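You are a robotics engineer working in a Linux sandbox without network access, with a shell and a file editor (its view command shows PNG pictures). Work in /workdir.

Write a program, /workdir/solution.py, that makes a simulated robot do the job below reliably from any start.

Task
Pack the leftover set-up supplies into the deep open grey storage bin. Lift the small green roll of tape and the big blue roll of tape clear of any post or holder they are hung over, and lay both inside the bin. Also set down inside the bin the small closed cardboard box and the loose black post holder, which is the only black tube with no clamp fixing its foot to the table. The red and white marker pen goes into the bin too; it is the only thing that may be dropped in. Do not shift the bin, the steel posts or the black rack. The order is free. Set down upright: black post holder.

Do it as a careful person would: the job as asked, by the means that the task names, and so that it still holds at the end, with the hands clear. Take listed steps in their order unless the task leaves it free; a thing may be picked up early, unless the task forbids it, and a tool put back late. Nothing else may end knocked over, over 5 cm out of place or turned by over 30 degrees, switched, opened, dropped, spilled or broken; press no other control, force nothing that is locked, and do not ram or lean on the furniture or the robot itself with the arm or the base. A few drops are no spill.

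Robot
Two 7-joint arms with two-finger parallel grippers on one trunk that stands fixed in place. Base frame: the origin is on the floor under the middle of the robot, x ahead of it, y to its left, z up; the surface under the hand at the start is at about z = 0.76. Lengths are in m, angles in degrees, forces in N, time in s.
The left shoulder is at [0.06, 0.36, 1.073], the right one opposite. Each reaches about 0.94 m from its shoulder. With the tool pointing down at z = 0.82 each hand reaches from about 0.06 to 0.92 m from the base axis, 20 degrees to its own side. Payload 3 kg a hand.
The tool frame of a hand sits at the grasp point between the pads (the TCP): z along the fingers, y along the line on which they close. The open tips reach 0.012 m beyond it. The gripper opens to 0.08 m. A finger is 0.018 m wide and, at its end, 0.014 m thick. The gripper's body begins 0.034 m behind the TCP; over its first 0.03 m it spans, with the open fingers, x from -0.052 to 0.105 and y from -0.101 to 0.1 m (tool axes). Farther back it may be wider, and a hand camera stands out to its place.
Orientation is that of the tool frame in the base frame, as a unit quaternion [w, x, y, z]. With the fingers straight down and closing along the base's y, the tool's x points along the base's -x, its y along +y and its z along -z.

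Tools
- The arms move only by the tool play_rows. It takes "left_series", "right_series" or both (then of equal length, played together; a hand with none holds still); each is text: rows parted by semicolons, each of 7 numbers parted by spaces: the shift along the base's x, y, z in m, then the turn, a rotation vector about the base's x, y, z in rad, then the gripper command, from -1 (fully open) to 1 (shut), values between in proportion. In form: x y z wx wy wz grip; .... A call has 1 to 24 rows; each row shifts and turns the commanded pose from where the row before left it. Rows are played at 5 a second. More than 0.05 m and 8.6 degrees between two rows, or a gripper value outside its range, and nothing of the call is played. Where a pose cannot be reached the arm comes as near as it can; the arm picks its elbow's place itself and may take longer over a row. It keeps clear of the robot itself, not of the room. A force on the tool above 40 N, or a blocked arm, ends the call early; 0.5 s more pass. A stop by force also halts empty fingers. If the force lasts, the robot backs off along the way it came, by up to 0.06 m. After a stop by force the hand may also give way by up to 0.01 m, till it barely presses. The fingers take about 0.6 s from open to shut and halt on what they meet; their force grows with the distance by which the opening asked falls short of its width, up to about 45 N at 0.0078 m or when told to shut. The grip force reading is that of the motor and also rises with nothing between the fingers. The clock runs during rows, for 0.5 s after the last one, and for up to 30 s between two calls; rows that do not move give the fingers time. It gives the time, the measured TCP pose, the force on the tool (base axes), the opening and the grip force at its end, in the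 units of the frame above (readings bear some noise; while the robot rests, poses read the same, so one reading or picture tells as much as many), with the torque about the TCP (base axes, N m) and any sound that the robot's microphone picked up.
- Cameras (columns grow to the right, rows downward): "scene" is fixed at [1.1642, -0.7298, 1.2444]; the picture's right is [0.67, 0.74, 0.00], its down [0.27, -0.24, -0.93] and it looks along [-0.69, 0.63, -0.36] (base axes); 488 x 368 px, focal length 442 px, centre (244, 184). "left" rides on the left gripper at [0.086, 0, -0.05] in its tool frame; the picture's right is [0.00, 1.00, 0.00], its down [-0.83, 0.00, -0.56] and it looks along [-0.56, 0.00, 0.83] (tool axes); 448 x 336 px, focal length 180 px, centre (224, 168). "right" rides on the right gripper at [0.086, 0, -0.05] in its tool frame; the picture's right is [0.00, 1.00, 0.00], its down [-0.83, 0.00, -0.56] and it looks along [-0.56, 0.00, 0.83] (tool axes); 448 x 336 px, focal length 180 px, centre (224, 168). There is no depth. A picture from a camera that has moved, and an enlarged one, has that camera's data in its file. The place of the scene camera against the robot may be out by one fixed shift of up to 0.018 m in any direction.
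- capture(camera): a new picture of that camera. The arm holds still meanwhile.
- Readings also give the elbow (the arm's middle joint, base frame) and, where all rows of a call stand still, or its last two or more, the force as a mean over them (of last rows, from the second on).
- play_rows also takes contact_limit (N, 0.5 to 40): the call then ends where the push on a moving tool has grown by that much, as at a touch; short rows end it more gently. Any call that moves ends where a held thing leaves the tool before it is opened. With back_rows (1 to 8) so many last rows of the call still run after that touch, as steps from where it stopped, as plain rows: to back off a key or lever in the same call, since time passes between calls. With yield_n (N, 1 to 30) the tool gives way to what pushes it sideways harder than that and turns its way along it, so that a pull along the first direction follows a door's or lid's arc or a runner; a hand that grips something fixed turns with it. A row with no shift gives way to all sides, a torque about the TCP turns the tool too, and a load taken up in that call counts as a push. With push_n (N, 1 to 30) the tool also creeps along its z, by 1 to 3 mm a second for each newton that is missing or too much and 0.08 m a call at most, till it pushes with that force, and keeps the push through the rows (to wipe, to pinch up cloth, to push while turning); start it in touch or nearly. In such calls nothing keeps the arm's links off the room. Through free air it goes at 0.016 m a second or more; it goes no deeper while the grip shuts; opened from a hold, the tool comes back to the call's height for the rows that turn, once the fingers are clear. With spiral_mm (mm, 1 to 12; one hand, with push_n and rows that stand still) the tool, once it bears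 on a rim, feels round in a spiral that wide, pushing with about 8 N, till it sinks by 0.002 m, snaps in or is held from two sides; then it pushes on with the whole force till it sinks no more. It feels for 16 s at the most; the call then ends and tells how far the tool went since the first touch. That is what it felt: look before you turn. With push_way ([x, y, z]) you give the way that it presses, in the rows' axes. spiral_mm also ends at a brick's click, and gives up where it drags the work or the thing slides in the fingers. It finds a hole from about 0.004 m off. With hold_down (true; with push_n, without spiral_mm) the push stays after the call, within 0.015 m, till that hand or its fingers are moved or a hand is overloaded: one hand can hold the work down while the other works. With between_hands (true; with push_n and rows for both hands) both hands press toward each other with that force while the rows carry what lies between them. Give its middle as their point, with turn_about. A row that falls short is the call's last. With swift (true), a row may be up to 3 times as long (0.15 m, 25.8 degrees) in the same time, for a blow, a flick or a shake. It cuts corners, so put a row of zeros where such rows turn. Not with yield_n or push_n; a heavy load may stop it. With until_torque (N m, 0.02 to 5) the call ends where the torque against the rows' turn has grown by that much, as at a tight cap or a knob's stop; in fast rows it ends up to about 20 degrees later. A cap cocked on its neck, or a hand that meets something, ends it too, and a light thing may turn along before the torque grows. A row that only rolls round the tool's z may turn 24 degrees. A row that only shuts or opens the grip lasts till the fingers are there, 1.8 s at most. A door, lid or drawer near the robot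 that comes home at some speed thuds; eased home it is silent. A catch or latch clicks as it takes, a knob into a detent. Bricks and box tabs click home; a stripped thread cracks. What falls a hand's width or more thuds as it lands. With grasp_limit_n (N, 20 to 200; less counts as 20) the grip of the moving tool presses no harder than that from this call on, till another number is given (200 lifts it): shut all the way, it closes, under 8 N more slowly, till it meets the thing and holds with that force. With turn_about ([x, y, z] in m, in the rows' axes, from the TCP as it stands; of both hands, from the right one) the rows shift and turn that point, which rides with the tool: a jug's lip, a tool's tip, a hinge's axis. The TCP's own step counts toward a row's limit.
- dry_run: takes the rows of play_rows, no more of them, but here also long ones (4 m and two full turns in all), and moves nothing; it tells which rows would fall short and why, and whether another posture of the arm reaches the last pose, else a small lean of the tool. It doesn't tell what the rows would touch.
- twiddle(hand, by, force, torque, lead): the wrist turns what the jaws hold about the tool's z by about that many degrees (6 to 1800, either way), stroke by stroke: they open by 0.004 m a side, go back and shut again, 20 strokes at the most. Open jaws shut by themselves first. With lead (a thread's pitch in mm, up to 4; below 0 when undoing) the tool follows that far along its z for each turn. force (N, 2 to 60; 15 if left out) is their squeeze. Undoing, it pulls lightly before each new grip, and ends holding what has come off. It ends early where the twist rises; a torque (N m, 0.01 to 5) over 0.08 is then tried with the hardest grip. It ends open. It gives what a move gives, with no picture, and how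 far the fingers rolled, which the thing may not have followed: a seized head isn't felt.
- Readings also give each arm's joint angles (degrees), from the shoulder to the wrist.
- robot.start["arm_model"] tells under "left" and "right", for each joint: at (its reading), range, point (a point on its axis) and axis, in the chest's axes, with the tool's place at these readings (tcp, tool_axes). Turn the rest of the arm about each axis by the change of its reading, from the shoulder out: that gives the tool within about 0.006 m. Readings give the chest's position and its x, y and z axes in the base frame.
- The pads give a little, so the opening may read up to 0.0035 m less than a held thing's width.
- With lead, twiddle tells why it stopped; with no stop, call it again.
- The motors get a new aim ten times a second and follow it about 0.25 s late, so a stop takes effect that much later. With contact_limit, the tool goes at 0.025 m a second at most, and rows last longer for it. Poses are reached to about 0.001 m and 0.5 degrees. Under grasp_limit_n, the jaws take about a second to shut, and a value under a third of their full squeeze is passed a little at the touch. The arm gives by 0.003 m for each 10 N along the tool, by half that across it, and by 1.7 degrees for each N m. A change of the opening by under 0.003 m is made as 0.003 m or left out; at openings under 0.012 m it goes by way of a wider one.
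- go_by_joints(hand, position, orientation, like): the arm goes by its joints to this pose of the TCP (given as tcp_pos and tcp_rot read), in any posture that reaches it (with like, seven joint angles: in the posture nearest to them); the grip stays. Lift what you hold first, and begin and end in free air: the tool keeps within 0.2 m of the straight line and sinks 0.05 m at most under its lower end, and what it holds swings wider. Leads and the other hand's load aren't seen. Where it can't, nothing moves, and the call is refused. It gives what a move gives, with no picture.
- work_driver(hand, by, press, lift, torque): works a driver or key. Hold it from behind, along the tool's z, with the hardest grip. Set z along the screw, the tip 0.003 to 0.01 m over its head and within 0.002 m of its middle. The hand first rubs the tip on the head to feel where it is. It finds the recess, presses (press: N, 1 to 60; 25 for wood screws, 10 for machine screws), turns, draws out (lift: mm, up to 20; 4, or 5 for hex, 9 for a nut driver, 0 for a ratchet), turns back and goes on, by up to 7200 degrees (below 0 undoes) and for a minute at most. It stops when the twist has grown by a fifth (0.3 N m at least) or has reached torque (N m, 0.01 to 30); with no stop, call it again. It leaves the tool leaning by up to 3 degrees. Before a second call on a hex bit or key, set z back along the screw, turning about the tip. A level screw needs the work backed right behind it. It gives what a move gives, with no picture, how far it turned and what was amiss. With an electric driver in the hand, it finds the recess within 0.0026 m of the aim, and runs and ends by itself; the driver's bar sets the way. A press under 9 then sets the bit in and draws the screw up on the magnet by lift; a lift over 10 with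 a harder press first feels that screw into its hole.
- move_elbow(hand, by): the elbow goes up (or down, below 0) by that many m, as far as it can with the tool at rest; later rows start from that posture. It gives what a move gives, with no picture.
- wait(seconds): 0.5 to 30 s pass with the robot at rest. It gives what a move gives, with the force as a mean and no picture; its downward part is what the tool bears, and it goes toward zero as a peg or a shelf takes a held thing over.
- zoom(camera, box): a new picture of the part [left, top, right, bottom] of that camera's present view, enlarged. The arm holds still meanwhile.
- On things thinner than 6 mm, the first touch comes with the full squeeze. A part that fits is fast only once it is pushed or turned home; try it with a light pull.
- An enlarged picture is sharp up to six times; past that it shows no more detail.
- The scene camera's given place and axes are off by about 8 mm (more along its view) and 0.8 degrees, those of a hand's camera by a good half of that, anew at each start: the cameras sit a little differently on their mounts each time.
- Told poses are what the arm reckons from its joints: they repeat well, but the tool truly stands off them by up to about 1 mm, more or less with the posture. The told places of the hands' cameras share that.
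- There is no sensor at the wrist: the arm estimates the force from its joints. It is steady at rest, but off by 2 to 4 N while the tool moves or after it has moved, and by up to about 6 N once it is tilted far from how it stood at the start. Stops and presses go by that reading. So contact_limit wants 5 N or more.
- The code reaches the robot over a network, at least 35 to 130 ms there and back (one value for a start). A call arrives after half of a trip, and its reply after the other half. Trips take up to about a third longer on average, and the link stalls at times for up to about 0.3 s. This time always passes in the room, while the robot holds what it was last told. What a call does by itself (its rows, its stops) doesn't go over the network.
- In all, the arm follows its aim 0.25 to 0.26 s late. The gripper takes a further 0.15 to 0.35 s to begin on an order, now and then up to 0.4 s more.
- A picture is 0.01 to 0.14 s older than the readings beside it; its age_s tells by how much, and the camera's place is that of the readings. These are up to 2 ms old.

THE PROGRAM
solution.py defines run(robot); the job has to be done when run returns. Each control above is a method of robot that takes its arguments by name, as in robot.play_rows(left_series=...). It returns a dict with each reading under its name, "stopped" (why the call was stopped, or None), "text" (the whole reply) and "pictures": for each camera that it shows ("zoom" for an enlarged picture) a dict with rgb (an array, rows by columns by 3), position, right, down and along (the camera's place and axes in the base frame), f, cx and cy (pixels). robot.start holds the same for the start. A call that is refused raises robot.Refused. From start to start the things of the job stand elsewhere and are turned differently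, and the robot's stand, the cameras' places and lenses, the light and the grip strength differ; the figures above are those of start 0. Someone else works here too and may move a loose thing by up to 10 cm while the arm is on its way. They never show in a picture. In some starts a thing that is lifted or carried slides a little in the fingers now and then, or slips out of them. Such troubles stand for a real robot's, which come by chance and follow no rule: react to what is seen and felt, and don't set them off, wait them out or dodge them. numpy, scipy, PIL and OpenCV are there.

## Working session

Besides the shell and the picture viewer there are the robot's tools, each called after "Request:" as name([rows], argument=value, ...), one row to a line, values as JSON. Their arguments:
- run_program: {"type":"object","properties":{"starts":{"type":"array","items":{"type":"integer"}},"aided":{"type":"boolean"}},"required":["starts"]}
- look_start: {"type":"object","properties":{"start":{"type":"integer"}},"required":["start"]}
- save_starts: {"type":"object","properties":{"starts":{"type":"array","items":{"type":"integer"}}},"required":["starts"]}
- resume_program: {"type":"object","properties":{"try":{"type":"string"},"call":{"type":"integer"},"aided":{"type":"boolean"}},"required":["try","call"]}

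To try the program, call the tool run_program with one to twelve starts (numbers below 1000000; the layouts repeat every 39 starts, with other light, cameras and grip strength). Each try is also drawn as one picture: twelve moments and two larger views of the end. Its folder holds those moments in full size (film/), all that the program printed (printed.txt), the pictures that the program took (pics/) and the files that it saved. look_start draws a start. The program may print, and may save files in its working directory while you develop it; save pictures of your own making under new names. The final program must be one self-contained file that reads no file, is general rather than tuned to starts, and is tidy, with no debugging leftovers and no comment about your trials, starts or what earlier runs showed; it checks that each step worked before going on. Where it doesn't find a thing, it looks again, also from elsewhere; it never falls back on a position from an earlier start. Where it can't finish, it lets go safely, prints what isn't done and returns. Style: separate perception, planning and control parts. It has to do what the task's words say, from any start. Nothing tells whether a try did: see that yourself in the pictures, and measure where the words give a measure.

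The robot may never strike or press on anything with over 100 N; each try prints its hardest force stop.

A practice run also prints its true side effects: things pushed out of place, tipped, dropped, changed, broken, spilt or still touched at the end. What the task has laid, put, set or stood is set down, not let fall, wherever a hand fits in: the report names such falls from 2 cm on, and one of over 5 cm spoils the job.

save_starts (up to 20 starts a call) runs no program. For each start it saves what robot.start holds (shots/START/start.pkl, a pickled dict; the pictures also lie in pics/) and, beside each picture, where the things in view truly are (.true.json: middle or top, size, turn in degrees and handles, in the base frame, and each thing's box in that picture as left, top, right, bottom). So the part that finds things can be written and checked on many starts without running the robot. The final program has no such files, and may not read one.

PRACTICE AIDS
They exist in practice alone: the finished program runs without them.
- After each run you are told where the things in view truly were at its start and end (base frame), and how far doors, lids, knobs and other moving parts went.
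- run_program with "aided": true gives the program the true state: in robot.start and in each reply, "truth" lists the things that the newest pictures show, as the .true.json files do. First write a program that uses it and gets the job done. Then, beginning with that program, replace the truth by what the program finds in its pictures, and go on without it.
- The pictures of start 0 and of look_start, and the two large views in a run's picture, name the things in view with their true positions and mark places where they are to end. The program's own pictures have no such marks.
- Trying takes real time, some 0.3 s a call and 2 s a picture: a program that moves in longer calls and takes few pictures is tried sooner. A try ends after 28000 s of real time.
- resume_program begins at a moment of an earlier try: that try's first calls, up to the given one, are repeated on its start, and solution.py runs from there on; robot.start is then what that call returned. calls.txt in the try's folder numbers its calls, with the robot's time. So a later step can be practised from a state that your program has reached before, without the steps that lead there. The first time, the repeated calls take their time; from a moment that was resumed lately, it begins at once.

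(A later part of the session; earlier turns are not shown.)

```bash
cd /workdir/dev; cat src/e_scene.py src/f_kin.py
```

```text
# ======================================================================================
# Perception: what is known about the room
# ======================================================================================

SUPPLIES = GREEN, HOLDER, BLUE, BOX, MARKER
WORK_AREA = (CELLS[..., 0] > 0.34) & (CELLS[..., 0] < 0.96) & (np.abs(CELLS[..., 1]) < 0.72)
GOOD_MATCH = {BIN: 0.9, BLUE: 0.8, GREEN: 0.7, BOX: 0.7, HOLDER: 0.7, MARKER: 0.8}


class Scene:
    """Where the bin and the supplies are, and what else stands on the table. doubts holds,
    for each thing whose place is not sure, the point at which to look for it first."""

    def __init__(self):
        self.poses, self.doubts, self.clutter = {}, {}, Clutter()

    def things(self):
        return list(self.poses.items())

    def in_bin(self, shape):
        """Whether all of a thing lies within the bin's walls."""
        if shape not in self.poses or BIN not in self.poses:
            return False
        corners = carry(inverse(self.poses[BIN]) @ self.poses[shape], shape.corners)
        return bool((np.abs(corners) < (0.08, 0.122, 0.125)).all())

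    def packed(self, shape):
        return self.in_bin(shape) and shape not in self.doubts and (shape is not HOLDER or self.poses[shape][2, 2] > 0.98)

    def finder(self, views, shape):
        return Finder(views, [(other, pose) for other, pose in self.things() if other in (BIN, BOX) and other is not shape])

    def survey(self, views):
        """Find everything in the first views of the table."""
        finder = Finder(views)
        for shape in (BIN, *SUPPLIES):
            rests = shape.rests[-1:] if shape is GREEN else shape.rests[:1]
            self.accept(shape, finder.search(shape, WORK_AREA & ~self.taken(shape), rests))
        self.clutter.edge = table_edge(views)
        self.note_clutter(views)

    def note_clutter(self, views):
        for view in views:
            self.clutter.add(view, self.things())

    def accept(self, shape, found):
        """Take a sighting for true if it matches well; tells whether it does."""
        if found.match < GOOD_MATCH[shape]:
            return False
        self.poses[shape] = found.pose
        self.doubts.pop(shape, None)
        if shape is GREEN and POST not in self.poses and 12 < slant(found.pose[:3, 2]) < 30 and not self.in_bin(GREEN):
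            self.poses[POST] = post_of(found.pose)
        return True

    def taken(self, shape):
        """Map of where other things stand; the holder and a tape may stand one within the other."""
        taken = np.zeros(CELLS.shape[:2], np.uint8)
        for other, pose in self.things():
            if other is not shape and {other, shape} - {HOLDER, BLUE, GREEN, POST}:
                cv2.fillConvexPoly(taken, cv2.convexHull(np.int32(cell_of(carry(pose, other.corners))).T[:, ::-1].copy()), 1)
        return taken > 0

    def hung(self, shape):
        pose = self.poses[shape]
        return shape is GREEN and POST in self.poses and norm((pose - self.poses[POST])[:2, 3]) < 0.02

    def confirm(self, shape, views):
        """Fit a thing where it is thought to be."""
        finder, pose = self.finder(views, shape), self.poses[shape]
        lies_flat = abs(carry(pose, shape.corners)[:, 2].min()) < 0.002 and not self.hung(shape)
        freedom = ON_TOP if lies_flat else LOOSE
        found = finder.best_fit(shape, [pose], freedom)
        return finder.spin(shape, found.pose, freedom) if shape is HOLDER and lies_flat and pose[2, 2] > 0.9 else found

    def seek(self, shape, views, around):
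        """The best sighting near a point: at rest on the table, or else aslant or on top of something."""
        finder, near = self.finder(views, shape), WORK_AREA & (norm(CELLS - around[:2]) < 0.22)
        found = finder.search(shape, near & ~self.taken(shape), shape.rests)
        if found.match > 1 or shape is BIN:
            return found
        raised = [(shifted(pose, rise * UP), period) for rise in (0.004, 0.016, 0.03) for pose, period in shape.rests]
        guesses = [finder.best_fit(shape, finder.guesses(shape, lie, near, 2), 2 * LOOSE) for lie in raised]
        guesses = sorted([found, *guesses], key=lambda guess: -guess.match)[:3]
        return clearest(found, *[finder.hunt(shape, guess.pose, 2 * LOOSE) for guess in guesses])

    def find(self, shape, views, around):
        """The best sighting of a thing, where it was or else near a point."""
        if not views:
            return Sighting()
        found = self.confirm(shape, views) if shape in self.poses else Sighting()
        return found if found.match > 1 else clearest(found, self.seek(shape, views, around))

    def is_sure(self, shape, found):
        """A sighting in a new place has to match better than one that bears out the old."""
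        margin = found.match - GOOD_MATCH[shape]
        return margin > 0.2 or margin > 0 and shape in self.poses and apart(found.pose, self.poses[shape]) < 0.01

    def settle(self, shape, views):
        """Find a thing that has just been let go in the bin, and see that the holder there still stands.
        The others may be covered by now."""
        freedom = LOOSE * ((4, 4, 2, 1.5, 1.5, 1.5) if shape is MARKER else (1, 1, 0.5, 0.5, 0.5, 1))
        self.accept(shape, self.finder(views, shape).hunt(shape, self.poses[shape], freedom))
        for other in (BIN, *filter(self.packed, SUPPLIES)):
            if other is not shape and not self.accept(other, self.confirm(other, views)) and other in (BIN, HOLDER):
                self.doubts[other] = self.poses[other][:3, 3]


def post_of(tape_pose):
    """The steel post hardly shows, but a tape that hangs aslant has it against its raised side."""
    downhill = unit(tape_pose[:3, 2] * np.sign(tape_pose[2, 2]) * (1, 1, 0))
    return frame(tape_pose[:3, 3] * (1, 1, 0) - 0.006 * downhill)


def in_hand(shape, view, held):
    """Find a held thing between the fingers; the pose is given and returned in the tool's axes."""
    sightings = []
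    for scale in (1, 3):
        spread = np.diag([0.005 * scale, 0.001, 0.004 * scale, 0.03, 0.15 * scale, 0.03])
        freedom = (spread.reshape(6, 2, 3) @ view.tool[:3, :3].T).reshape(6, 6)
        sightings.append(Finder([view]).hunt(shape, view.tool @ held, freedom))
    near, far = sightings
    found = far if far.match > near.match + 0.08 else near
    return inverse(view.tool) @ found.pose if found.match > GOOD_MATCH[shape] else None


# ======================================================================================
# Planning: how an arm stands
# ======================================================================================

@dataclass
class Posture:
    """spare: reach left over; bend: angle between forearm and tool; roll: last joint, from
    mid-range; room: distance from the pillar."""
    spare: np.ndarray
    bend: np.ndarray
    roll: np.ndarray
    elbow: np.ndarray
    room: np.ndarray

    def strain(self):
        """Nothing for an easy posture, infinite for one that the arm cannot take."""
        able = (self.spare > 0.012) & (self.bend > 14) & (np.abs(self.roll) < 152) & (self.room > 0.008)
        strain = 1 - ramp(self.spare, 0.012, 0.04) + 1 - ramp(self.bend, 14, 28) + ramp(np.abs(self.roll), 130, 152)
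        return np.where(able, strain + 3 * ramp(self.room, 0.04, 0.008), np.inf)


class Kinematics:
    """One arm with its elbow up. The right elbow points inward, away from the pillar that stands
    before the table's right corner."""

    def __init__(self, start, hand):
        self.model = model = {key: np.array(value) for key, value in start["arm_model"][hand].items()}
        self.side, self.elbow_heading = SIDE[hand], {"left": None, "right": 31.0}[hand]
        self.points = points = model["point"] + start["chest position"] - TABLE
        self.tool = frame(model["tcp"] + start["chest position"] - TABLE, model["tool_axes"].T)
        self.shoulder = points[1]
        self.upper, self.fore = norm(points[3] - points[1]), norm(points[5] - points[3])
        self.crook = np.arccos(abs(model["axis"][4] @ unit(points[5] - points[3])))
        self.upper_crook = np.arccos(abs(model["axis"][2] @ unit(points[3] - points[1])))
        to_tool = self.tool[:3, 3] - points[5]
        self.length = abs(to_tool @ model["axis"][6])
        self.offset = np.sqrt(to_tool @ to_tool - self.length ** 2)
        self.roll_middle = model["range"][6].mean()
        self.pillar, self.caution = np.array([(0.175, -1.0), (0.455, -0.44)]), 0.0

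    def place_pillar(self, edge, post=None):
        """Narrow down where the pillar stands, from the table's edge and the post that is screwed to the table."""
        self.pillar[:, 0] = edge - 0.187, edge - 0.103
        if post is not None:
            self.pillar[1, 1] = post[1, 3] - 0.87

    def posture(self, poses):
        """How the arm stands at each of these tool poses."""
        x, y, z, position = np.moveaxis(poses[..., :3, :], -1, 0)
        flange = position - self.length * z - self.shoulder
        forearm, swivel = unit(flange * (1, 1, 0)), 0.0
        for _ in range(8):
            outward = unit(forearm - dot(forearm, z)[..., None] * z)
            wrist = flange - self.offset * outward
            span, along = norm(wrist)[..., None], unit(wrist)
            corner = np.arccos(np.clip((span ** 2 + self.fore ** 2 - self.upper ** 2) / (2 * span * self.fore), -1, 0.9999))
            middle, radius = span - self.fore * np.cos(corner), self.fore * np.sin(corner)
            leftward = unit(np.cross(UP, along))
            upward = np.cross(along, leftward)
            if self.elbow_heading is not None:
                aside = turned(self.elbow_heading)[:, 1:2]
                upper_arm = along / np.tan(np.arctan2(radius, middle) + self.upper_crook) + np.cos(swivel) * upward
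                sine = -(upper_arm @ aside) / (leftward @ aside)
                swivel = np.arcsin(np.clip(sine, -0.5, 0.5))
            across = np.cos(swivel) * upward + np.sin(swivel) * leftward
            forearm = np.cos(corner + self.crook) * along - np.sin(corner + self.crook) * across
        roll = -self.side * heading(vec(-dot(outward, x), dot(outward, y)))
        elbow = middle * along + radius * across
        housing, palm = elbow + 0.075 * np.cross(along, across), flange + (self.length - 0.08) * z
        balls = [(0.058, 0.5 * elbow), (0.058, 0.8 * elbow), (0.04, housing - 0.018 * along), (0.04, housing + 0.018 * along),
                 (0.052, (housing + wrist - 0.28 * forearm) / 2), (0.05, wrist + 0.08 * unit(np.cross(forearm, z))),
                 *[(0.06, wrist - back * forearm) for back in (0.28, 0.21, 0.14, 0.07, 0)],
                 (0.065, flange - 0.02 * z), (0.08, flange + 0.08 * z),
                 (0.045, palm + 0.07 * y), (0.045, palm - 0.07 * y), (0.035, palm + 0.085 * x)]
        return Posture(spare=self.upper + self.fore - span[..., 0], bend=np.degrees(np.arccos(dot(forearm, z).clip(-1, 1))),
                       roll=wrap(roll - self.roll_middle), elbow=self.shoulder + elbow, room=self.room(balls))

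    def room(self, balls):
        """Distance from the pillar of the nearest of some balls, each a radius and a place from the shoulder."""
        radii, places = zip(*balls)
        places = (np.stack(places, -2) + self.shoulder)[..., :2]
        return (norm(places - places.clip(*self.pillar)) - radii).min(-1) - self.caution

    def bearing(self, pose):
        return heading(pose[..., :3, 3] - self.shoulder)

    def joints(self, pose):
        """Joint angles for one tool pose."""
        posture, inward = self.posture(pose), -self.side * self.bearing(pose)
        first = inward if self.elbow_heading is None else self.elbow_heading
        seed = np.array([first, 25, inward - first, 100, 0, posture.bend, posture.roll + self.roll_middle])

        def misfit(angles):
            turns = unit(self.model["axis"]) * np.radians(angles - self.model["at"])[:, None]
            links = [np.eye(4)]
            for point, rotation in zip(self.points, Rotation.from_rotvec(turns).as_matrix()):
                links.append(links[-1] @ frame(point - rotation @ point, rotation))
            elbow = carry(links[3], self.points[3:4])[0]
            return np.r_[(links[7] @ self.tool - pose)[:3].ravel(), 0.3 * (elbow - posture.elbow),
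                         4e-4 * (angles[0] - first), 2e-5 * (angles - seed)]

        low, high = self.model["range"].T
        return least_squares(misfit, np.clip(seed, low + 1, high - 1), bounds=(low, high), x_scale=30, max_nfev=60).x

    def route(self, start, goal):
        """Waypoints from start to goal, the hand turning the way that the last joint allows."""
        first, last = angles_of(start), angles_of(goal)
        turn = self.side * (self.posture(goal).roll - self.posture(start).roll) + self.bearing(goal) - self.bearing(start)
        last[0] = first[0] + turn + wrap(last[0] - first[0] - turn)
        count = 4 * int(max(norm(goal[:3, 3] - start[:3, 3]) / 0.22, abs(last[0] - first[0]) / 90) + 1) + 1
        path = frame(np.linspace(start[:3, 3], goal[:3, 3], count), aim(*np.linspace(first, last, count).T))
        shortfall = np.maximum(0.03 - self.posture(path).spare, 0)
        path = shifted(path, unit((self.shoulder - path[:, :3, 3]) * (1, 1, 0)) * shortfall[:, None])
        detour = np.zeros(count)
        for _ in range(10):
            detour += 0.03 * (self.posture(shifted(path, vec(0, detour, 0))).room < 0.015)
        path = shifted(path, vec(0, ndimage.maximum_filter1d(detour, 3), 0))
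        close = ndimage.maximum_filter1d((self.posture(path).room < 0.04) | (detour > 0), 3)
        return [*path[1:-1][((np.arange(count) % 4 == 0) | close)[1:-1]], goal]
```

```bash
cd /workdir/dev; cat src/g_plan.py
```

```text
# ======================================================================================
# Planning: room on the table, grips and places
# ======================================================================================

OPEN = 0.08
RELEASE = 0.009
DRAG_GAP = 0.016
CRUISE = 0.23
ABOVE_ALL = 0.14
CAMERA_AT = np.array([0.086, 0, -0.05])
UNPROVEN_COST = 8
STACKING_COST = 12
REGRIP_COST = 25


class Terrain:
    """Heights around a level origin, in its axes, on a grid of 1 mm."""

    HALF = 450

    def __init__(self, origin, things, clutter=None, without=None):
        self.origin, self.grown = origin, {}
        axis = np.arange(-self.HALF, self.HALF) / 1000
        self.heights = np.zeros((len(axis), len(axis)), np.float32)
        if clutter is not None:
            self.heights.flat = clutter.heights()[cell_of(carry(origin, vec(*grid(axis, axis, 0))))]
        skins = {shape: carry(inverse(origin) @ pose, shape.skin) for shape, pose in things}
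        for skin in skins.values():
            footprint = cv2.convexHull(np.int32(np.rint(skin[:, 1::-1] * 1000) + self.HALF))
            cv2.fillConvexPoly(self.heights, footprint, 0)
            cv2.polylines(self.heights, [footprint], True, 0, 12)
        skins.pop(without, None)
        for skin in skins.values():
            skin = skin[np.abs(skin[:, :2]).max(1) < axis[-1]]
            np.maximum.at(self.heights.ravel(), self.index(skin + self.HALF / 1000), np.float32(skin[:, 2]))
        self.heights[self.heights > BIN_FLOOR + 0.001] += 0.0015

    def index(self, points):
        return np.rint(points[..., :2] * 1000).astype(np.int32) @ np.int32([2 * self.HALF, 1])

    def depths(self, points, spots, margin):
        """How far under the surface each of a body's points lies, with the body over each spot."""
        if margin not in self.grown:
            self.grown[margin] = cv2.dilate(self.heights, disc(margin, 0.001)).ravel()
        cells = self.index(spots + self.HALF / 1000)[:, None] + self.index(points)
        return self.grown[margin].take(cells, mode="clip") - np.float32(points[:, 2])

    def lowest(self, points, spots, margin):
        """For each spot, how low a body made of these points can be brought straight down over it."""
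        return self.depths(points, spots, margin).max(1)

    def blocks(self, tool, gap, margin):
        """The share of the hand that cannot come straight down with it to this pose."""
        points = carry(inverse(self.origin) @ tool, hand_points(round(gap, 3)))
        return np.mean(self.depths(points, np.zeros((1, 2)), margin) > -0.0005)

    def room(self, spots):
        """Distance from each spot to the nearest thing."""
        return ndimage.distance_transform_edt(self.heights == 0).take(self.index(spots + self.HALF / 1000)) / 1000


def opening_for(width):
    return min(width + 0.02, OPEN)


def grips(shape, pose):
    """Tool poses that hold a thing, each with the width between the pads and a cost."""
    level = shape.level(pose)

    def around(direction, position, rotation):
        return frame(pose[:3, 3], level.T @ turned(heading(direction))) @ frame(position, rotation)

    if shape is GREEN:
        yaw, tilt = grid(np.arange(0, 360, 15), [16, 8, 24, 0])
        return around(level[2], (0, 0, 0.01), aim(yaw, tilt)), 0.062, np.abs(tilt - 12) / 40
    if shape is BLUE:
        yaw, side, tilt = grid(np.arange(0, 360, 15), [-1, 1], [14, 22, 4])
        position = turned(yaw)[..., 1] * 0.047 * side[:, None] + 0.012 * UP
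        return around(level[2], position, aim(yaw, tilt)), 0.018, np.abs(tilt - 14) / 40
    if shape is MARKER:
        yaw, along, tilt, roll = grid([0, 180], [0, -0.015, 0.015, -0.03, 0.03], [0, 12, 25, 35], [0, -10, 10])
        position = vec(along, 0, 0.005 + tilt / 1e4 * (tilt < 30) + np.abs(roll) / 3300)
        cost = np.abs(along) / 0.02 + tilt / 20 + np.abs(roll) / 6
        return around(pose[:3, 2], position, aim(yaw, tilt, roll)), 0.0166, cost
    if shape is BOX:
        corners = BOX.corners @ (level @ pose[:3, :3]).T
        edge = max((corners[4] - corners[0], corners[2] - corners[0]), key=lambda e: norm(e[:2]))
        half = (corners @ turned(heading(edge))).max(0)
        yaw, along, tilt = grid([0, 90, 180, 270], [0, -0.012, 0.012, -0.024, 0.024], [14, 4, 22, 32, 42])
        width = 2 * np.where(yaw % 180, half[0], half[1])
        position = turned(yaw)[..., 0] * along[:, None] + (half[2] - 0.006) * UP
        cost = np.where(width < 0.07, np.abs(along) / 0.03 + np.abs(tilt - 14) / 20, np.inf)
        return around(edge, position, aim(yaw, tilt)), width, cost
    if slant(pose[:3, 2]) > 45:
        along, tilt = grid([0, -0.006], [48, 42, 54])
        position = pose[:3, 3] + along[:, None] * pose[:3, 2] + 0.005 * UP
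        return frame(position, aim(heading(pose[:3, 2]), tilt)), 0.0244, np.abs(tilt - 48) / 20
    yaw, tilt = grid([0, 180, 90, 270, -15, 15, 165, 195], [12, 5, 20])
    over_knob = yaw % 180 == 90
    cost = np.abs(wrap(yaw, 90)) / 30 + np.abs(tilt - 12) / 30
    return pose @ frame(vec(0.007 * over_knob, 0, 0.026), aim(yaw, tilt)), np.where(over_knob, 0.039, 0.0244), cost


@dataclass
class Pick:
    cost: float = np.inf
    hand: str = None
    tool: np.ndarray = None
    width: float = 0.0
    cramped: bool = True


@dataclass
class Look:
    cost: float = np.inf
    hand: str = None
    tools: list = ()


@dataclass
class Drag:
    cost: float = np.inf
    hand: str = None
    tool: np.ndarray = None
    shift: np.ndarray = None


@dataclass
class Place:
    """Where the tool lets go, and where the thing comes to rest."""
    cost: float = np.inf
    tool: np.ndarray = None
    rest: np.ndarray = None


def cheapest(*options):
    return min(options, key=lambda option: option.cost)


class Placing:
    """Ways to set down a thing that is held as it is, with the tool at the given pose.
    hardship gives a cost for tool poses."""

    LEANS = {HOLDER: ([0], [0]), BOX: ([-6, 0, 6], [-16, -8, 0, 8, 16]), MARKER: ([-12, 0, 12], [0]),
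             BLUE: ([-8, 0, 8, 16], [-18, -9, 0, 9, 18]), GREEN: ([-8, 0, 8, 16], [-27, -18, -9, 0, 9, 18, 27])}

    def __init__(self, shape, pose, tool, width, terrain, hardship):
        self.shape, self.held, self.terrain, self.hardship = shape, inverse(tool) @ pose, terrain, hardship
        self.level = angles_of(frame(rotation=shape.level(pose) @ tool[:3, :3])) * (0, 1, 1)
        self.hand = hand_points(round(width + RELEASE, 3)) - self.held[:3, 3]
        self.body = shape.probes @ self.held[:3, :3].T

    def in_bin(self):
        """The hand fits into the bin only lengthwise; the pen is let go across it."""
        yaws = np.add.outer([0, 180], [-9, 0, 9]).ravel() + 90 * (self.shape is MARKER)
        spots = vec(*grid(np.arange(-0.056, 0.057, 0.004), np.arange(-0.096, 0.097, 0.004)))
        place = self.best(yaws, self.LEANS[self.shape], spots, self.slot)
        for step in (1.0, 0.5) if place.tool is not None else ():
            tool = inverse(self.terrain.origin) @ place.tool
            yaw, tilt, roll = angles_of(tool) - self.level
            leans = [np.unique(np.clip(angle + step * np.array([-4, 0, 4]), min(span), max(span)).round(1))
                     for angle, span in zip((tilt, roll), self.LEANS[self.shape])]
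            spots = (tool @ self.held)[:2, 3].round(3) + 0.002 * step * vec(*grid(range(-3, 4), range(-3, 4)))
            place = cheapest(place, self.best(yaw + step * np.array([-4, 0, 4]), leans, spots, self.slot))
        return place

    def slot(self, spots, body):
        """The tapes lie one within the other at the back, so that holder and box have the front."""
        across, along = np.abs(spots[:, 0]), spots[:, 1]
        if self.shape is HOLDER:
            beside = np.where(spots[:, 0] > 0, across + body[:, 0].min(), across - body[:, 0].max())
            return np.maximum(0.033 - beside, 0) / 0.004 + np.abs(along + 0.07) / 0.01
        if self.shape is BOX:
            return np.abs(across - 0.02) / 0.02 + np.abs(along + 0.06) / 0.03
        if self.shape is MARKER:
            return across / 0.03 + np.abs(along - 0.042) / 0.01
        return np.maximum(across - 0.009, 0) / 0.0015 + np.maximum(0.033 - along, 0) / 0.003

    def on_table(self, edge):
        """A roomy place on the table, not far from the bin."""
        spots = vec(*grid(*[np.arange(-0.3, 0.31, 0.02)] * 2))
        room = self.terrain.room(spots)
        free = (room > 0.03) & (carry(self.terrain.origin, vec(*spots.T, 0))[:, 0] > edge + 0.05)
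        costs = 6 * ramp(room, 0.12, 0.03) + norm(spots) / 0.2
        return self.best(np.arange(0, 360, 30), ([0], [0]), spots[free], lambda *_: costs[free])

    def best(self, yaws, leans, spots, wish):
        """The best place with one of these yaws and leans of the hand, on one of these spots."""
        options = [option for yaw in yaws for option in self.options(yaw, leans, spots, wish)]
        tools, rests, costs = map(np.concatenate, zip(*options))
        possible = np.isfinite(costs)
        if not possible.any():
            return Place()
        tools, rests = self.terrain.origin @ tools[possible], self.terrain.origin @ rests[possible]
        costs = costs[possible] + self.hardship(tools)
        return cheapest(Place(), Place(costs.min(), tools[costs.argmin()], rests[costs.argmin()]))

    def options(self, yaw, leans, spots, wish):
        """Tool poses, resting poses and costs on the best spots, for each lean."""
        flat, lowest = aim(yaw, *self.level[1:]), self.terrain.lowest
        height, cost = self.resting(self.body @ flat.T, spots)
        cost = cost + wish(spots, self.body @ flat.T)
        best = np.argsort(cost)[:min(120, np.isfinite(cost).sum())]
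        spots, height, cost = spots[best], height[best], cost[best]
        for tilt, roll in zip(*grid(*leans)):
            rotation = aim(*self.level + (yaw, tilt, roll))
            hand = self.hand @ rotation.T
            hand = hand[hand[:, 2] < 0.14]
            touch = lowest(self.body @ rotation.T, spots, 0.002)
            stop = np.maximum(lowest(hand, spots, 0.002) + 0.001, touch)
            tight = ramp(lowest(hand, spots, 0.004) - stop, 0, 0.02)
            yield (frame(vec(*spots.T, stop) - rotation @ self.held[:3, 3], rotation),
                   frame(vec(*spots.T, height), flat @ self.held[:3, :3]),
                   cost + self.fall_cost(stop - height, stop - touch) + tight + (abs(tilt) + abs(roll)) / 40)

    def resting(self, body, spots):
        """Height of the thing's middle at rest on each spot, and a cost for lying on or close to others."""
        height, roomy = self.terrain.lowest(body, spots, 0.002), self.terrain.lowest(body, spots, 0.005)
        raised = height + body[:, 2].min() - BIN_FLOOR
        if self.shape is MARKER:
            return height, np.where(raised < 0.056, (roomy > height + 0.01) + raised / 0.03, np.inf)
        stacked = np.where((raised < 0.056) & (self.shape is not HOLDER), STACKING_COST + raised / 0.01, np.inf)
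        return height, np.where(raised < 0.002, 1.5 * (roomy > height + 0.002), stacked)

    def fall_cost(self, sinking, drop):
        """sinking: how far the thing's middle comes down once let go; drop: how far before it touches."""
        if self.shape is MARKER:
            return sinking / 0.03
        if self.shape is HOLDER:
            return np.where(drop < 0.002, 0, np.inf)
        cost = (np.maximum(sinking, 0) + drop) / 0.01 + np.maximum(sinking - 0.02, 0) / 0.004
        return np.where(sinking < 0.04, cost, np.inf)


class Planner:
    def __init__(self, scene, arms):
        self.scene, self.arms, self.failures = scene, arms, []

    def hardship(self, hand, tools):
        """Strain of the arm at these poses and above them, and a cost for repeating what has failed."""
        posture = self.arms[hand].posture
        cost = np.maximum(posture(tools).strain(), posture(at_height(tools, CRUISE)).strain())
        return cost + sum(4 * (np.abs((tools - failed) * (1, 1, 1, 40)).max((-1, -2)) < 0.15) for failed in self.failures)

    def placing(self, hand, shape, pose, tool, width):
        terrain = Terrain(self.scene.poses[BIN], self.scene.things(), self.scene.clutter, shape)
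        return Placing(shape, pose, tool, width, terrain, partial(self.hardship, hand))

    def picks(self, shape, pose):
        """All grips that the hands can take. The clutter's heights are only an upper bound, so
        a grip that reaches a little way into them is dear, but not ruled out."""
        origin, things = frame(pose[:3, 3] * (1, 1, 0)), {**self.scene.poses, shape: pose}.items()
        known, others = Terrain(origin, things), Terrain(origin, things, self.scene.clutter, shape)
        tools, widths, costs = grips(shape, pose)
        widths = np.broadcast_to(widths, costs.shape)
        costs = {hand: costs + np.abs(angles_of(tools)[:, 2]) / 10 + self.hardship(hand, tools) for hand in self.arms}
        for index in np.flatnonzero(np.isfinite(np.minimum(*costs.values()))):
            tool, gap = tools[index], opening_for(widths[index])
            blocked = np.array([others.blocks(tool, gap, margin) for margin in (0.004, 0.007, 0.012, 0.02)])
            if blocked[0] < 0.15 and not known.blocks(tool, gap, 0.002):
                tight = UNPROVEN_COST * (blocked[0] > 0) + 30 * blocked[0] + 0.6 * np.count_nonzero(blocked)
                yield from (Pick(costs[hand][index] + tight, hand, tool, widths[index], blocked[0] > 0) for hand in self.arms)

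    def pick(self, shape):
        """The hand and grip with which a thing is best picked up and then set down in the bin."""
        pose, best, tried = self.scene.poses[shape], Pick(), {}
        for pick in sorted(self.picks(shape, pose), key=lambda option: option.cost):
            if pick.cost + 1 >= best.cost:
                break
            held = inverse(pick.tool) @ pose
            key = pick.hand, *np.rint(held[:3, 3] / 0.002), *np.rint(np.abs(held[:3, 2]) * 20)
            if key not in tried:
                tried[key] = self.placing(pick.hand, shape, pose, pick.tool, pick.width).in_bin().cost
            pick.cost += min(tried[key], REGRIP_COST)
            best = cheapest(best, pick)
        return best

    def drag(self, shape):
        """How the fingertips, pressed on top of a thing that is hemmed in, draw it into the open."""
        pose, best = self.scene.poses[shape], Drag()
        terrain = Terrain(frame(pose[:3, 3] * (1, 1, 0)), self.scene.things(), self.scene.clutter, shape)
        body = shape.probes @ pose[:3, :3].T
        way, length = grid(np.arange(0, 360, 15), [0.03, 0.05, 0.07, 0.1])
        shifts = turned(way)[..., 0] * length[:, None]
        rubs = np.max([terrain.lowest(body, part * shifts[:, :2], 0.002) for part in (0.3, 0.6, 1)], 0) > pose[2, 3] + 0.003
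        costs = 20 * ramp(terrain.room(shifts[:, :2]), 0.13, 0.03) + length / 0.03
        costs[rubs | (pose[0, 3] + shifts[:, 0] < self.scene.clutter.edge + 0.04)] = np.inf
        shift = shifts[costs.argmin()]
        yaw, tilt = grid(np.arange(0, 360, 15), [0, 10, -10])
        for tool, lean in zip(frame(pose[:3, 3] + UP * (body[:, 2].max() + 0.015), aim(yaw, tilt)), np.abs(tilt)):
            ends = np.stack([tool, shifted(tool, shift)])
            tight = [any(terrain.blocks(end, DRAG_GAP, margin) for end in ends) for margin in (0.004, 0.012, 0.02)]
            for hand in () if tight[0] else self.arms:
                cost = costs.min() + sum(tight) + lean / 10 + self.hardship(hand, ends).max()
                best = cheapest(best, Drag(cost, hand, tool, shift))
        return best

    def look(self, hand, point, start):
        """Three tool poses from which the hand's camera sees a point on the table from different sides."""
        yaw, tilt, standoff = grid(np.arange(0, 360, 20), [8, 18, 28], [0.13, 0.08, 0.03, -0.03, -0.1])
        rotation = aim(yaw, tilt)
        position = point - turned(yaw)[..., 0] * standoff[:, None] - rotation @ CAMERA_AT
        tools = frame(vec(position[:, 0], position[:, 1], CRUISE), rotation)
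        posture = self.arms[hand].posture(tools)
        costs = posture.strain() + (0.13 - standoff) / 0.05 + np.abs(tilt - 18) / 40
        chosen, total = [], 0
        for _ in range(3):
            chosen.append(costs.argmin())
            total += costs.min()
            costs = costs + 6 * ramp(np.abs(wrap(yaw - yaw[chosen[-1]])), 115, 40)
        chosen.sort(key=posture.roll.take, reverse=bool(self.arms[hand].posture(start).roll > 0))
        return cheapest(Look(), Look(total, hand, tools[chosen]))
```

```bash
cd /workdir/dev; cat src/h_arm.py src/i_job.py
```

```text
# ======================================================================================
# Control: one arm and what it holds
# ======================================================================================

PARK = {"left": frame((0.36, 0.36, 0.6), aim(0)), "right": frame((0.36, -0.22, 0.6), aim(0))}


class Setback(Exception):
    """A step did not work out."""


class Arm:
    def __init__(self, robot, hand):
        self.robot, self.hand, self.reading = robot, hand, robot.start
        self.kinematics = Kinematics(robot.start, hand)
        self.opening, self.mounting = OPEN, np.zeros(6)

    @property
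    def pose(self):
        rotation = Rotation.from_quat(np.roll(self.reading[self.hand + "_tcp_rot"], -1)).as_matrix()
        return frame(self.reading[self.hand + "_tcp_pos"] - TABLE, rotation)

    @property
    def gap(self):
        return self.reading[self.hand + "_finger_gap"]

    def view(self, reply=None):
        picture = (reply or self.robot.capture(camera=self.hand))["pictures"][self.hand]
        return View(picture, self.pose, self.gap).mount(self.mounting)

    def play(self, steps, **options):
        """Play shifts and turns; tells whether all of them were played."""
        rows = np.c_[steps, np.full(len(steps), np.clip(1 - 2 * self.opening / OPEN, -1, 1))]
        for part in np.array_split(rows, (len(rows) + 23) // 24):
            series = ";".join(" ".join(f"{value:.6f}" for value in row) for row in part)
            self.reading = self.robot.play_rows(**{self.hand + "_series": series}, **options)
            if self.reading["stopped"]:
                return False
        return True

    def steps_to(self, goal, step):
        twist = twist_to(goal, self.pose)
        count = int(max(norm(twist[:3]) / step, np.degrees(norm(twist[3:])) / 6)) + 1
        return np.tile(twist / count, (count, 1))

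    def move(self, goal, step=0.03, **options):
        """Go straight to a pose."""
        if not self.play(self.steps_to(goal, step), **options):
            raise Setback(self.reading["stopped"])

    def feel(self, goal, force=6):
        """Go slowly to a pose and stop at a touch; tells whether there was none."""
        return self.play(self.steps_to(goal, 0.005), contact_limit=force)

    def rise(self):
        """Go straight up, slowly at first, until the hand is above everything on the table."""
        climb = CRUISE - self.pose[2, 3]
        if climb > 0.1:
            self.move(shifted(self.pose, 0.03 * UP), 0.006)
        if climb > 0.005:
            self.move(at_height(self.pose, CRUISE), 0.02)

    def hop(self, goal, joints):
        """Go to a pose close by, in a given posture; tells whether nothing stopped the arm."""
        try:
            self.reading = self.robot.go_by_joints(
                hand=self.hand, position=list(goal[:3, 3] + TABLE), like=list(joints),
                orientation=list(np.roll(Rotation.from_matrix(goal[:3, :3]).as_quat(), 1)))
        except self.robot.Refused:
            self.play(self.steps_to(goal, 0.03))
        return not self.reading["stopped"]

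    def travel(self, goal):
        """Go to a pose above everything on the table. A blocked arm backs out and keeps wider of the pillar."""
        if norm(twist_to(goal, self.pose) * (1, 1, 0, 0.1, 0.1, 0.1)) < 0.015 and self.pose[2, 3] > ABOVE_ALL:
            return self.move(goal)
        self.rise()
        for waypoint in self.kinematics.route(self.pose, goal):
            origin = self.pose, self.reading[self.hand + "_joint angles"]
            if not self.hop(waypoint, self.kinematics.joints(waypoint)):
                setback = Setback(self.reading["stopped"])
                if "blocked" in self.reading["stopped"]:
                    self.kinematics.caution += 0.01
                    self.hop(*origin)
                raise setback
        if apart(self.pose, goal) > 0.01:
            raise Setback("the hand fell short")

    def park(self):
        if apart(self.pose, PARK[self.hand]) > 0.02:
            self.travel(PARK[self.hand])

    def open(self, opening):
        if opening != self.opening:
            self.opening = opening
            self.play(np.zeros((1, 6)))

    def shut(self, force):
        self.opening = 0.0
        self.play(np.zeros((3, 6)), grasp_limit_n=force)

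    def holds(self):
        """Whether something is between the shut fingers, once these have had time to close."""
        if self.opening > 0:
            return False
        self.reading = self.robot.wait(seconds=1.5 if self.reading["stopped"] else 0.5)
        return self.gap > 0.008


class Load:
    """A thing between an arm's fingers. held is its pose in the tool's axes, and taken_at
    the tool's pose when it was picked up."""

    def __init__(self, arm, shape, pose):
        self.arm, self.shape, self.taken_at, self.held = arm, shape, arm.pose, inverse(arm.pose) @ pose

    @property
    def pose(self):
        return self.arm.pose @ self.held

    def check(self):
        if not self.arm.holds():
            raise Setback("it has slipped out of the fingers")

    def look(self):
        """See how it lies in the hand now; tells whether it could be made out."""
        self.check()
        seen = in_hand(self.shape, self.arm.view(), self.held)
        if seen is not None:
            self.held = seen if apart(seen, self.held) > 0.005 else nudged(self.held, twist_to(seen, self.held) / 2)
        return seen is not None

    def hover(self, tool):
        """The pose over this one at which the thing just clears everything."""
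        return shifted(tool, UP * max(ABOVE_ALL - carry(tool @ self.held, self.shape.corners)[:, 2].min(), 0))

    def release(self):
        self.arm.open(min(self.arm.gap + RELEASE, OPEN))
        self.arm.rise()


# ======================================================================================
# Control: the job
# ======================================================================================

SURVEY = {"left": [(0.48, 0.24, 0, 10), (0.5, 0.04, 0, 28), (0.66, 0.06, -80, 25), (0.68, 0.26, -160, 25),
                   (0.64, 0.46, -80, 12), (0.48, 0.46, -10, 28)],
          "right": [(0.48, -0.06, 0, 10), (0.66, -0.08, 80, 25), (0.76, -0.26, 160, 20), (0.66, -0.3, 90, 32),
                    (0.6, -0.28, 10, 28)]}
SQUEEZE = {BOX: 25}
ATTEMPTS = 6


@contextmanager
def attempt(subject):
    """Report a setback and go on."""
    try:
        yield
    except Setback as reason:
        print(f"{subject}: {reason}")


class Job:
    def __init__(self, robot):
        self.robot, self.scene, self.busy = robot, Scene(), None
        self.arms = {hand: Arm(robot, hand) for hand in SIDE}
        self.planner = Planner(self.scene, {hand: arm.kinematics for hand, arm in self.arms.items()})

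    def run(self):
        self.survey()
        self.scene.doubts[BIN] = self.scene.poses.get(BIN, frame(PARK["right"][:3, 3]))[:3, 3]
        for shape in 2 * SUPPLIES:
            self.pack(shape)
        for hand, arm in self.arms.items():
            with attempt(f"{hand} arm"):
                arm.park()
        left_over = [shape.name for shape in SUPPLIES if not self.scene.packed(shape)]
        print("Not done: " + ", ".join(left_over) if left_over else "Everything is in the bin.")

    def use(self, hand):
        """The arm to work with, once the other one is out of its way."""
        for other, arm in self.arms.items():
            if other != hand:
                arm.park()
        self.busy = hand
        return self.arms[hand]

    def survey(self):
        views = {hand: [arm.view(self.robot.start)] for hand, arm in self.arms.items()}
        with attempt("survey"):
            if self.arms["left"].pose[1, 3] < 0.15:
                self.arms["left"].park()
        for hand, arm in self.arms.items():
            for x, y, yaw, tilt in SURVEY[hand]:
                with attempt("survey"):
                    self.use(hand).travel(frame((x, y, 0.28), aim(yaw, tilt)))
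                    views[hand].append(arm.view())
            arm.mounting = calibrate(views[hand])
            self.place_pillar(table_edge(views["left"]))
        self.scene.survey(views["left"] + views["right"])
        self.place_pillar(self.scene.clutter.edge)

    def place_pillar(self, edge):
        for arm in self.arms.values():
            arm.kinematics.place_pillar(edge, self.scene.poses.get(POST))

    def look_round(self, point):
        """Views of a point from three sides, by the arm that takes them more easily."""
        looks = [self.planner.look(hand, point * (1, 1, 0), arm.pose) for hand, arm in self.arms.items()]
        look = min(looks, key=lambda option: option.cost + 2 * (option.hand != self.busy))
        if look.hand is None:
            return []
        arm = self.use(look.hand)
        arm.rise()
        arm.open(OPEN)
        views = []
        for tool in look.tools:
            arm.travel(tool)
            views.append(arm.view())
        return views

    def locate(self, shape):
        """Look for a thing where it should be, then all over the table; tells whether it was found."""
        scene, best = self.scene, Sighting()
        first = scene.doubts.setdefault(shape, scene.poses.get(shape, PARK["left"])[:3, 3])
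        sweep = vec(*grid(scene.clutter.edge + np.array([0.12, 0.32]), [-0.5, -0.2, 0.1, 0.4], 0))
        for point in [first] if scene.in_bin(shape) else [first, *sweep[np.argsort(norm(sweep - first))]]:
            views = self.look_round(point)
            found = scene.find(shape, views, point)
            best = clearest(best, found)
            if scene.is_sure(shape, found):
                break
        if best.match < GOOD_MATCH[shape]:
            return False
        if best is not found or norm((best.pose[:3, 3] - point)[:2]) > 0.05:
            scene.poses[shape], point = best.pose, best.pose[:3, 3]
            views = self.look_round(point)
            found = scene.find(shape, views, point)
        if not scene.accept(shape, found):
            return False
        scene.note_clutter(views)
        return True

    def pack(self, shape):
        scene, drags = self.scene, 2 if shape is BOX else 0
        for _ in range(ATTEMPTS):
            with attempt(shape.name):
                if scene.packed(shape) or BIN in scene.doubts and not self.locate(BIN):
                    return
                if not self.locate(shape) or scene.packed(shape):
                    return
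                pick = self.planner.pick(shape)
                if pick.cramped and drags > 0 and self.drag(shape):
                    drags -= 1
                elif pick.hand is None:
                    return
                else:
                    self.deliver(self.pick_up(shape, pick))

    def approach(self, arm, shape, tool):
        """Come down on a thing, looking on the way whether it is still there."""
        arm.travel(at_height(tool, CRUISE))
        arm.move(at_height(tool, max(ABOVE_ALL, tool[2, 3] + 0.05) + 0.02))
        for height in (0.035, 0.0):
            free = arm.feel(shifted(tool, height * UP))
            found = self.scene.confirm(shape, [arm.view()])
            shift = (found.pose - self.scene.poses[shape])[:3, 3] * (1, 1, 0)
            if found.match < GOOD_MATCH[shape] or norm(shift) > 0.005:
                raise Setback("it is no longer where it was")
            if not free:
                self.planner.failures.append(tool)
                raise Setback("the hand met something on its way down")
        arm.move(shifted(tool, shift / 2))

    def drag(self, shape):
        """Draw a thing out of a tight spot; tells whether there was a way to."""
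        drag = self.planner.drag(shape)
        if drag.hand is None:
            return False
        arm = self.use(drag.hand)
        arm.open(DRAG_GAP)
        self.approach(arm, shape, drag.tool)
        self.scene.doubts[shape] = self.scene.poses[shape][:3, 3] + drag.shift
        arm.move(arm.pose, push_n=6, push_way=[0, 0, -1])
        arm.move(shifted(arm.pose, drag.shift), 0.005, push_n=6, push_way=[0, 0, -1])
        return True

    def pick_up(self, shape, pick):
        scene, arm = self.scene, self.use(pick.hand)
        arm.open(opening_for(pick.width))
        self.approach(arm, shape, pick.tool)
        arm.shut(SQUEEZE.get(shape, 200))
        if abs(arm.gap - pick.width) > 0.005:
            arm.open(opening_for(pick.width))
            self.planner.failures.append(pick.tool)
            raise Setback("the fingers did not close on it")
        return Load(arm, shape, scene.poses[shape])

    def lift(self, load):
        """Lift it straight off whatever it hangs over."""
        scene, arm = self.scene, load.arm
        unhook = np.zeros(3)
        if scene.hung(load.shape):
            unhook = 0.003 * unit((scene.poses[POST] - load.pose)[:3, 3] * (1, 1, 0))
        del scene.poses[load.shape]
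        for shift in (unhook + 0.006 * UP, 0.075 * UP):
            if not arm.feel(shifted(arm.pose, shift), 10):
                raise Setback(arm.reading["stopped"])
        arm.rise()

    def deliver(self, load):
        """Set a thing down in the bin; failing that, on the table for a new grip, or where it came from."""
        for step in (self.into_bin, self.onto_table, self.put_back):
            with attempt(load.shape.name):
                step(load)
                return
            self.scene.doubts[load.shape] = load.pose[:3, 3]
            if not load.arm.holds():
                return
        load.release()

    def into_bin(self, load):
        self.lift(load)
        if not load.look():
            raise Setback("it cannot be made out between the fingers")
        self.set_down(load, Placing.in_bin)
        middle = (self.scene.poses[load.shape] + self.scene.poses[BIN])[:3, 3] / 2
        self.scene.settle(load.shape, self.look_round(middle))

    def onto_table(self, load):
        self.set_down(load, partial(Placing.on_table, edge=self.scene.clutter.edge))

    def put_back(self, load):
        if norm((load.arm.pose - load.taken_at)[:2, 3]) > 0.01:
            load.arm.travel(at_height(load.taken_at, CRUISE))
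        load.arm.feel(load.taken_at)
        self.scene.doubts[load.shape] = load.pose[:3, 3]
        load.release()

    def set_down(self, load, choose):
        """Lower a thing to the place that choose picks, and let go once it is seen to be there."""
        arm, shape = load.arm, load.shape
        for slack in (0.003, 0.003, 0.004, 0.005, 0.006):
            place = choose(self.planner.placing(arm.hand, shape, load.pose, arm.pose, arm.gap))
            if place.cost > REGRIP_COST:
                break
            planned = place.tool @ load.held
            arm.travel(at_height(place.tool, CRUISE))
            arm.move(load.hover(place.tool))
            load.look()
            if apart(place.tool @ load.held, planned) > slack:
                continue
            arm.feel(shifted(place.tool, -0.003 * UP * (shape is HOLDER)))
            load.check()
            if apart(load.pose, planned) < 2 * slack:
                self.scene.poses[shape], self.scene.doubts[shape] = place.rest, place.rest[:3, 3]
                return load.release()
            self.planner.failures.append(place.tool)
            arm.rise()
        raise Setback("it cannot be set down there as it is held")


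def run(robot):
    Job(robot).run()
```

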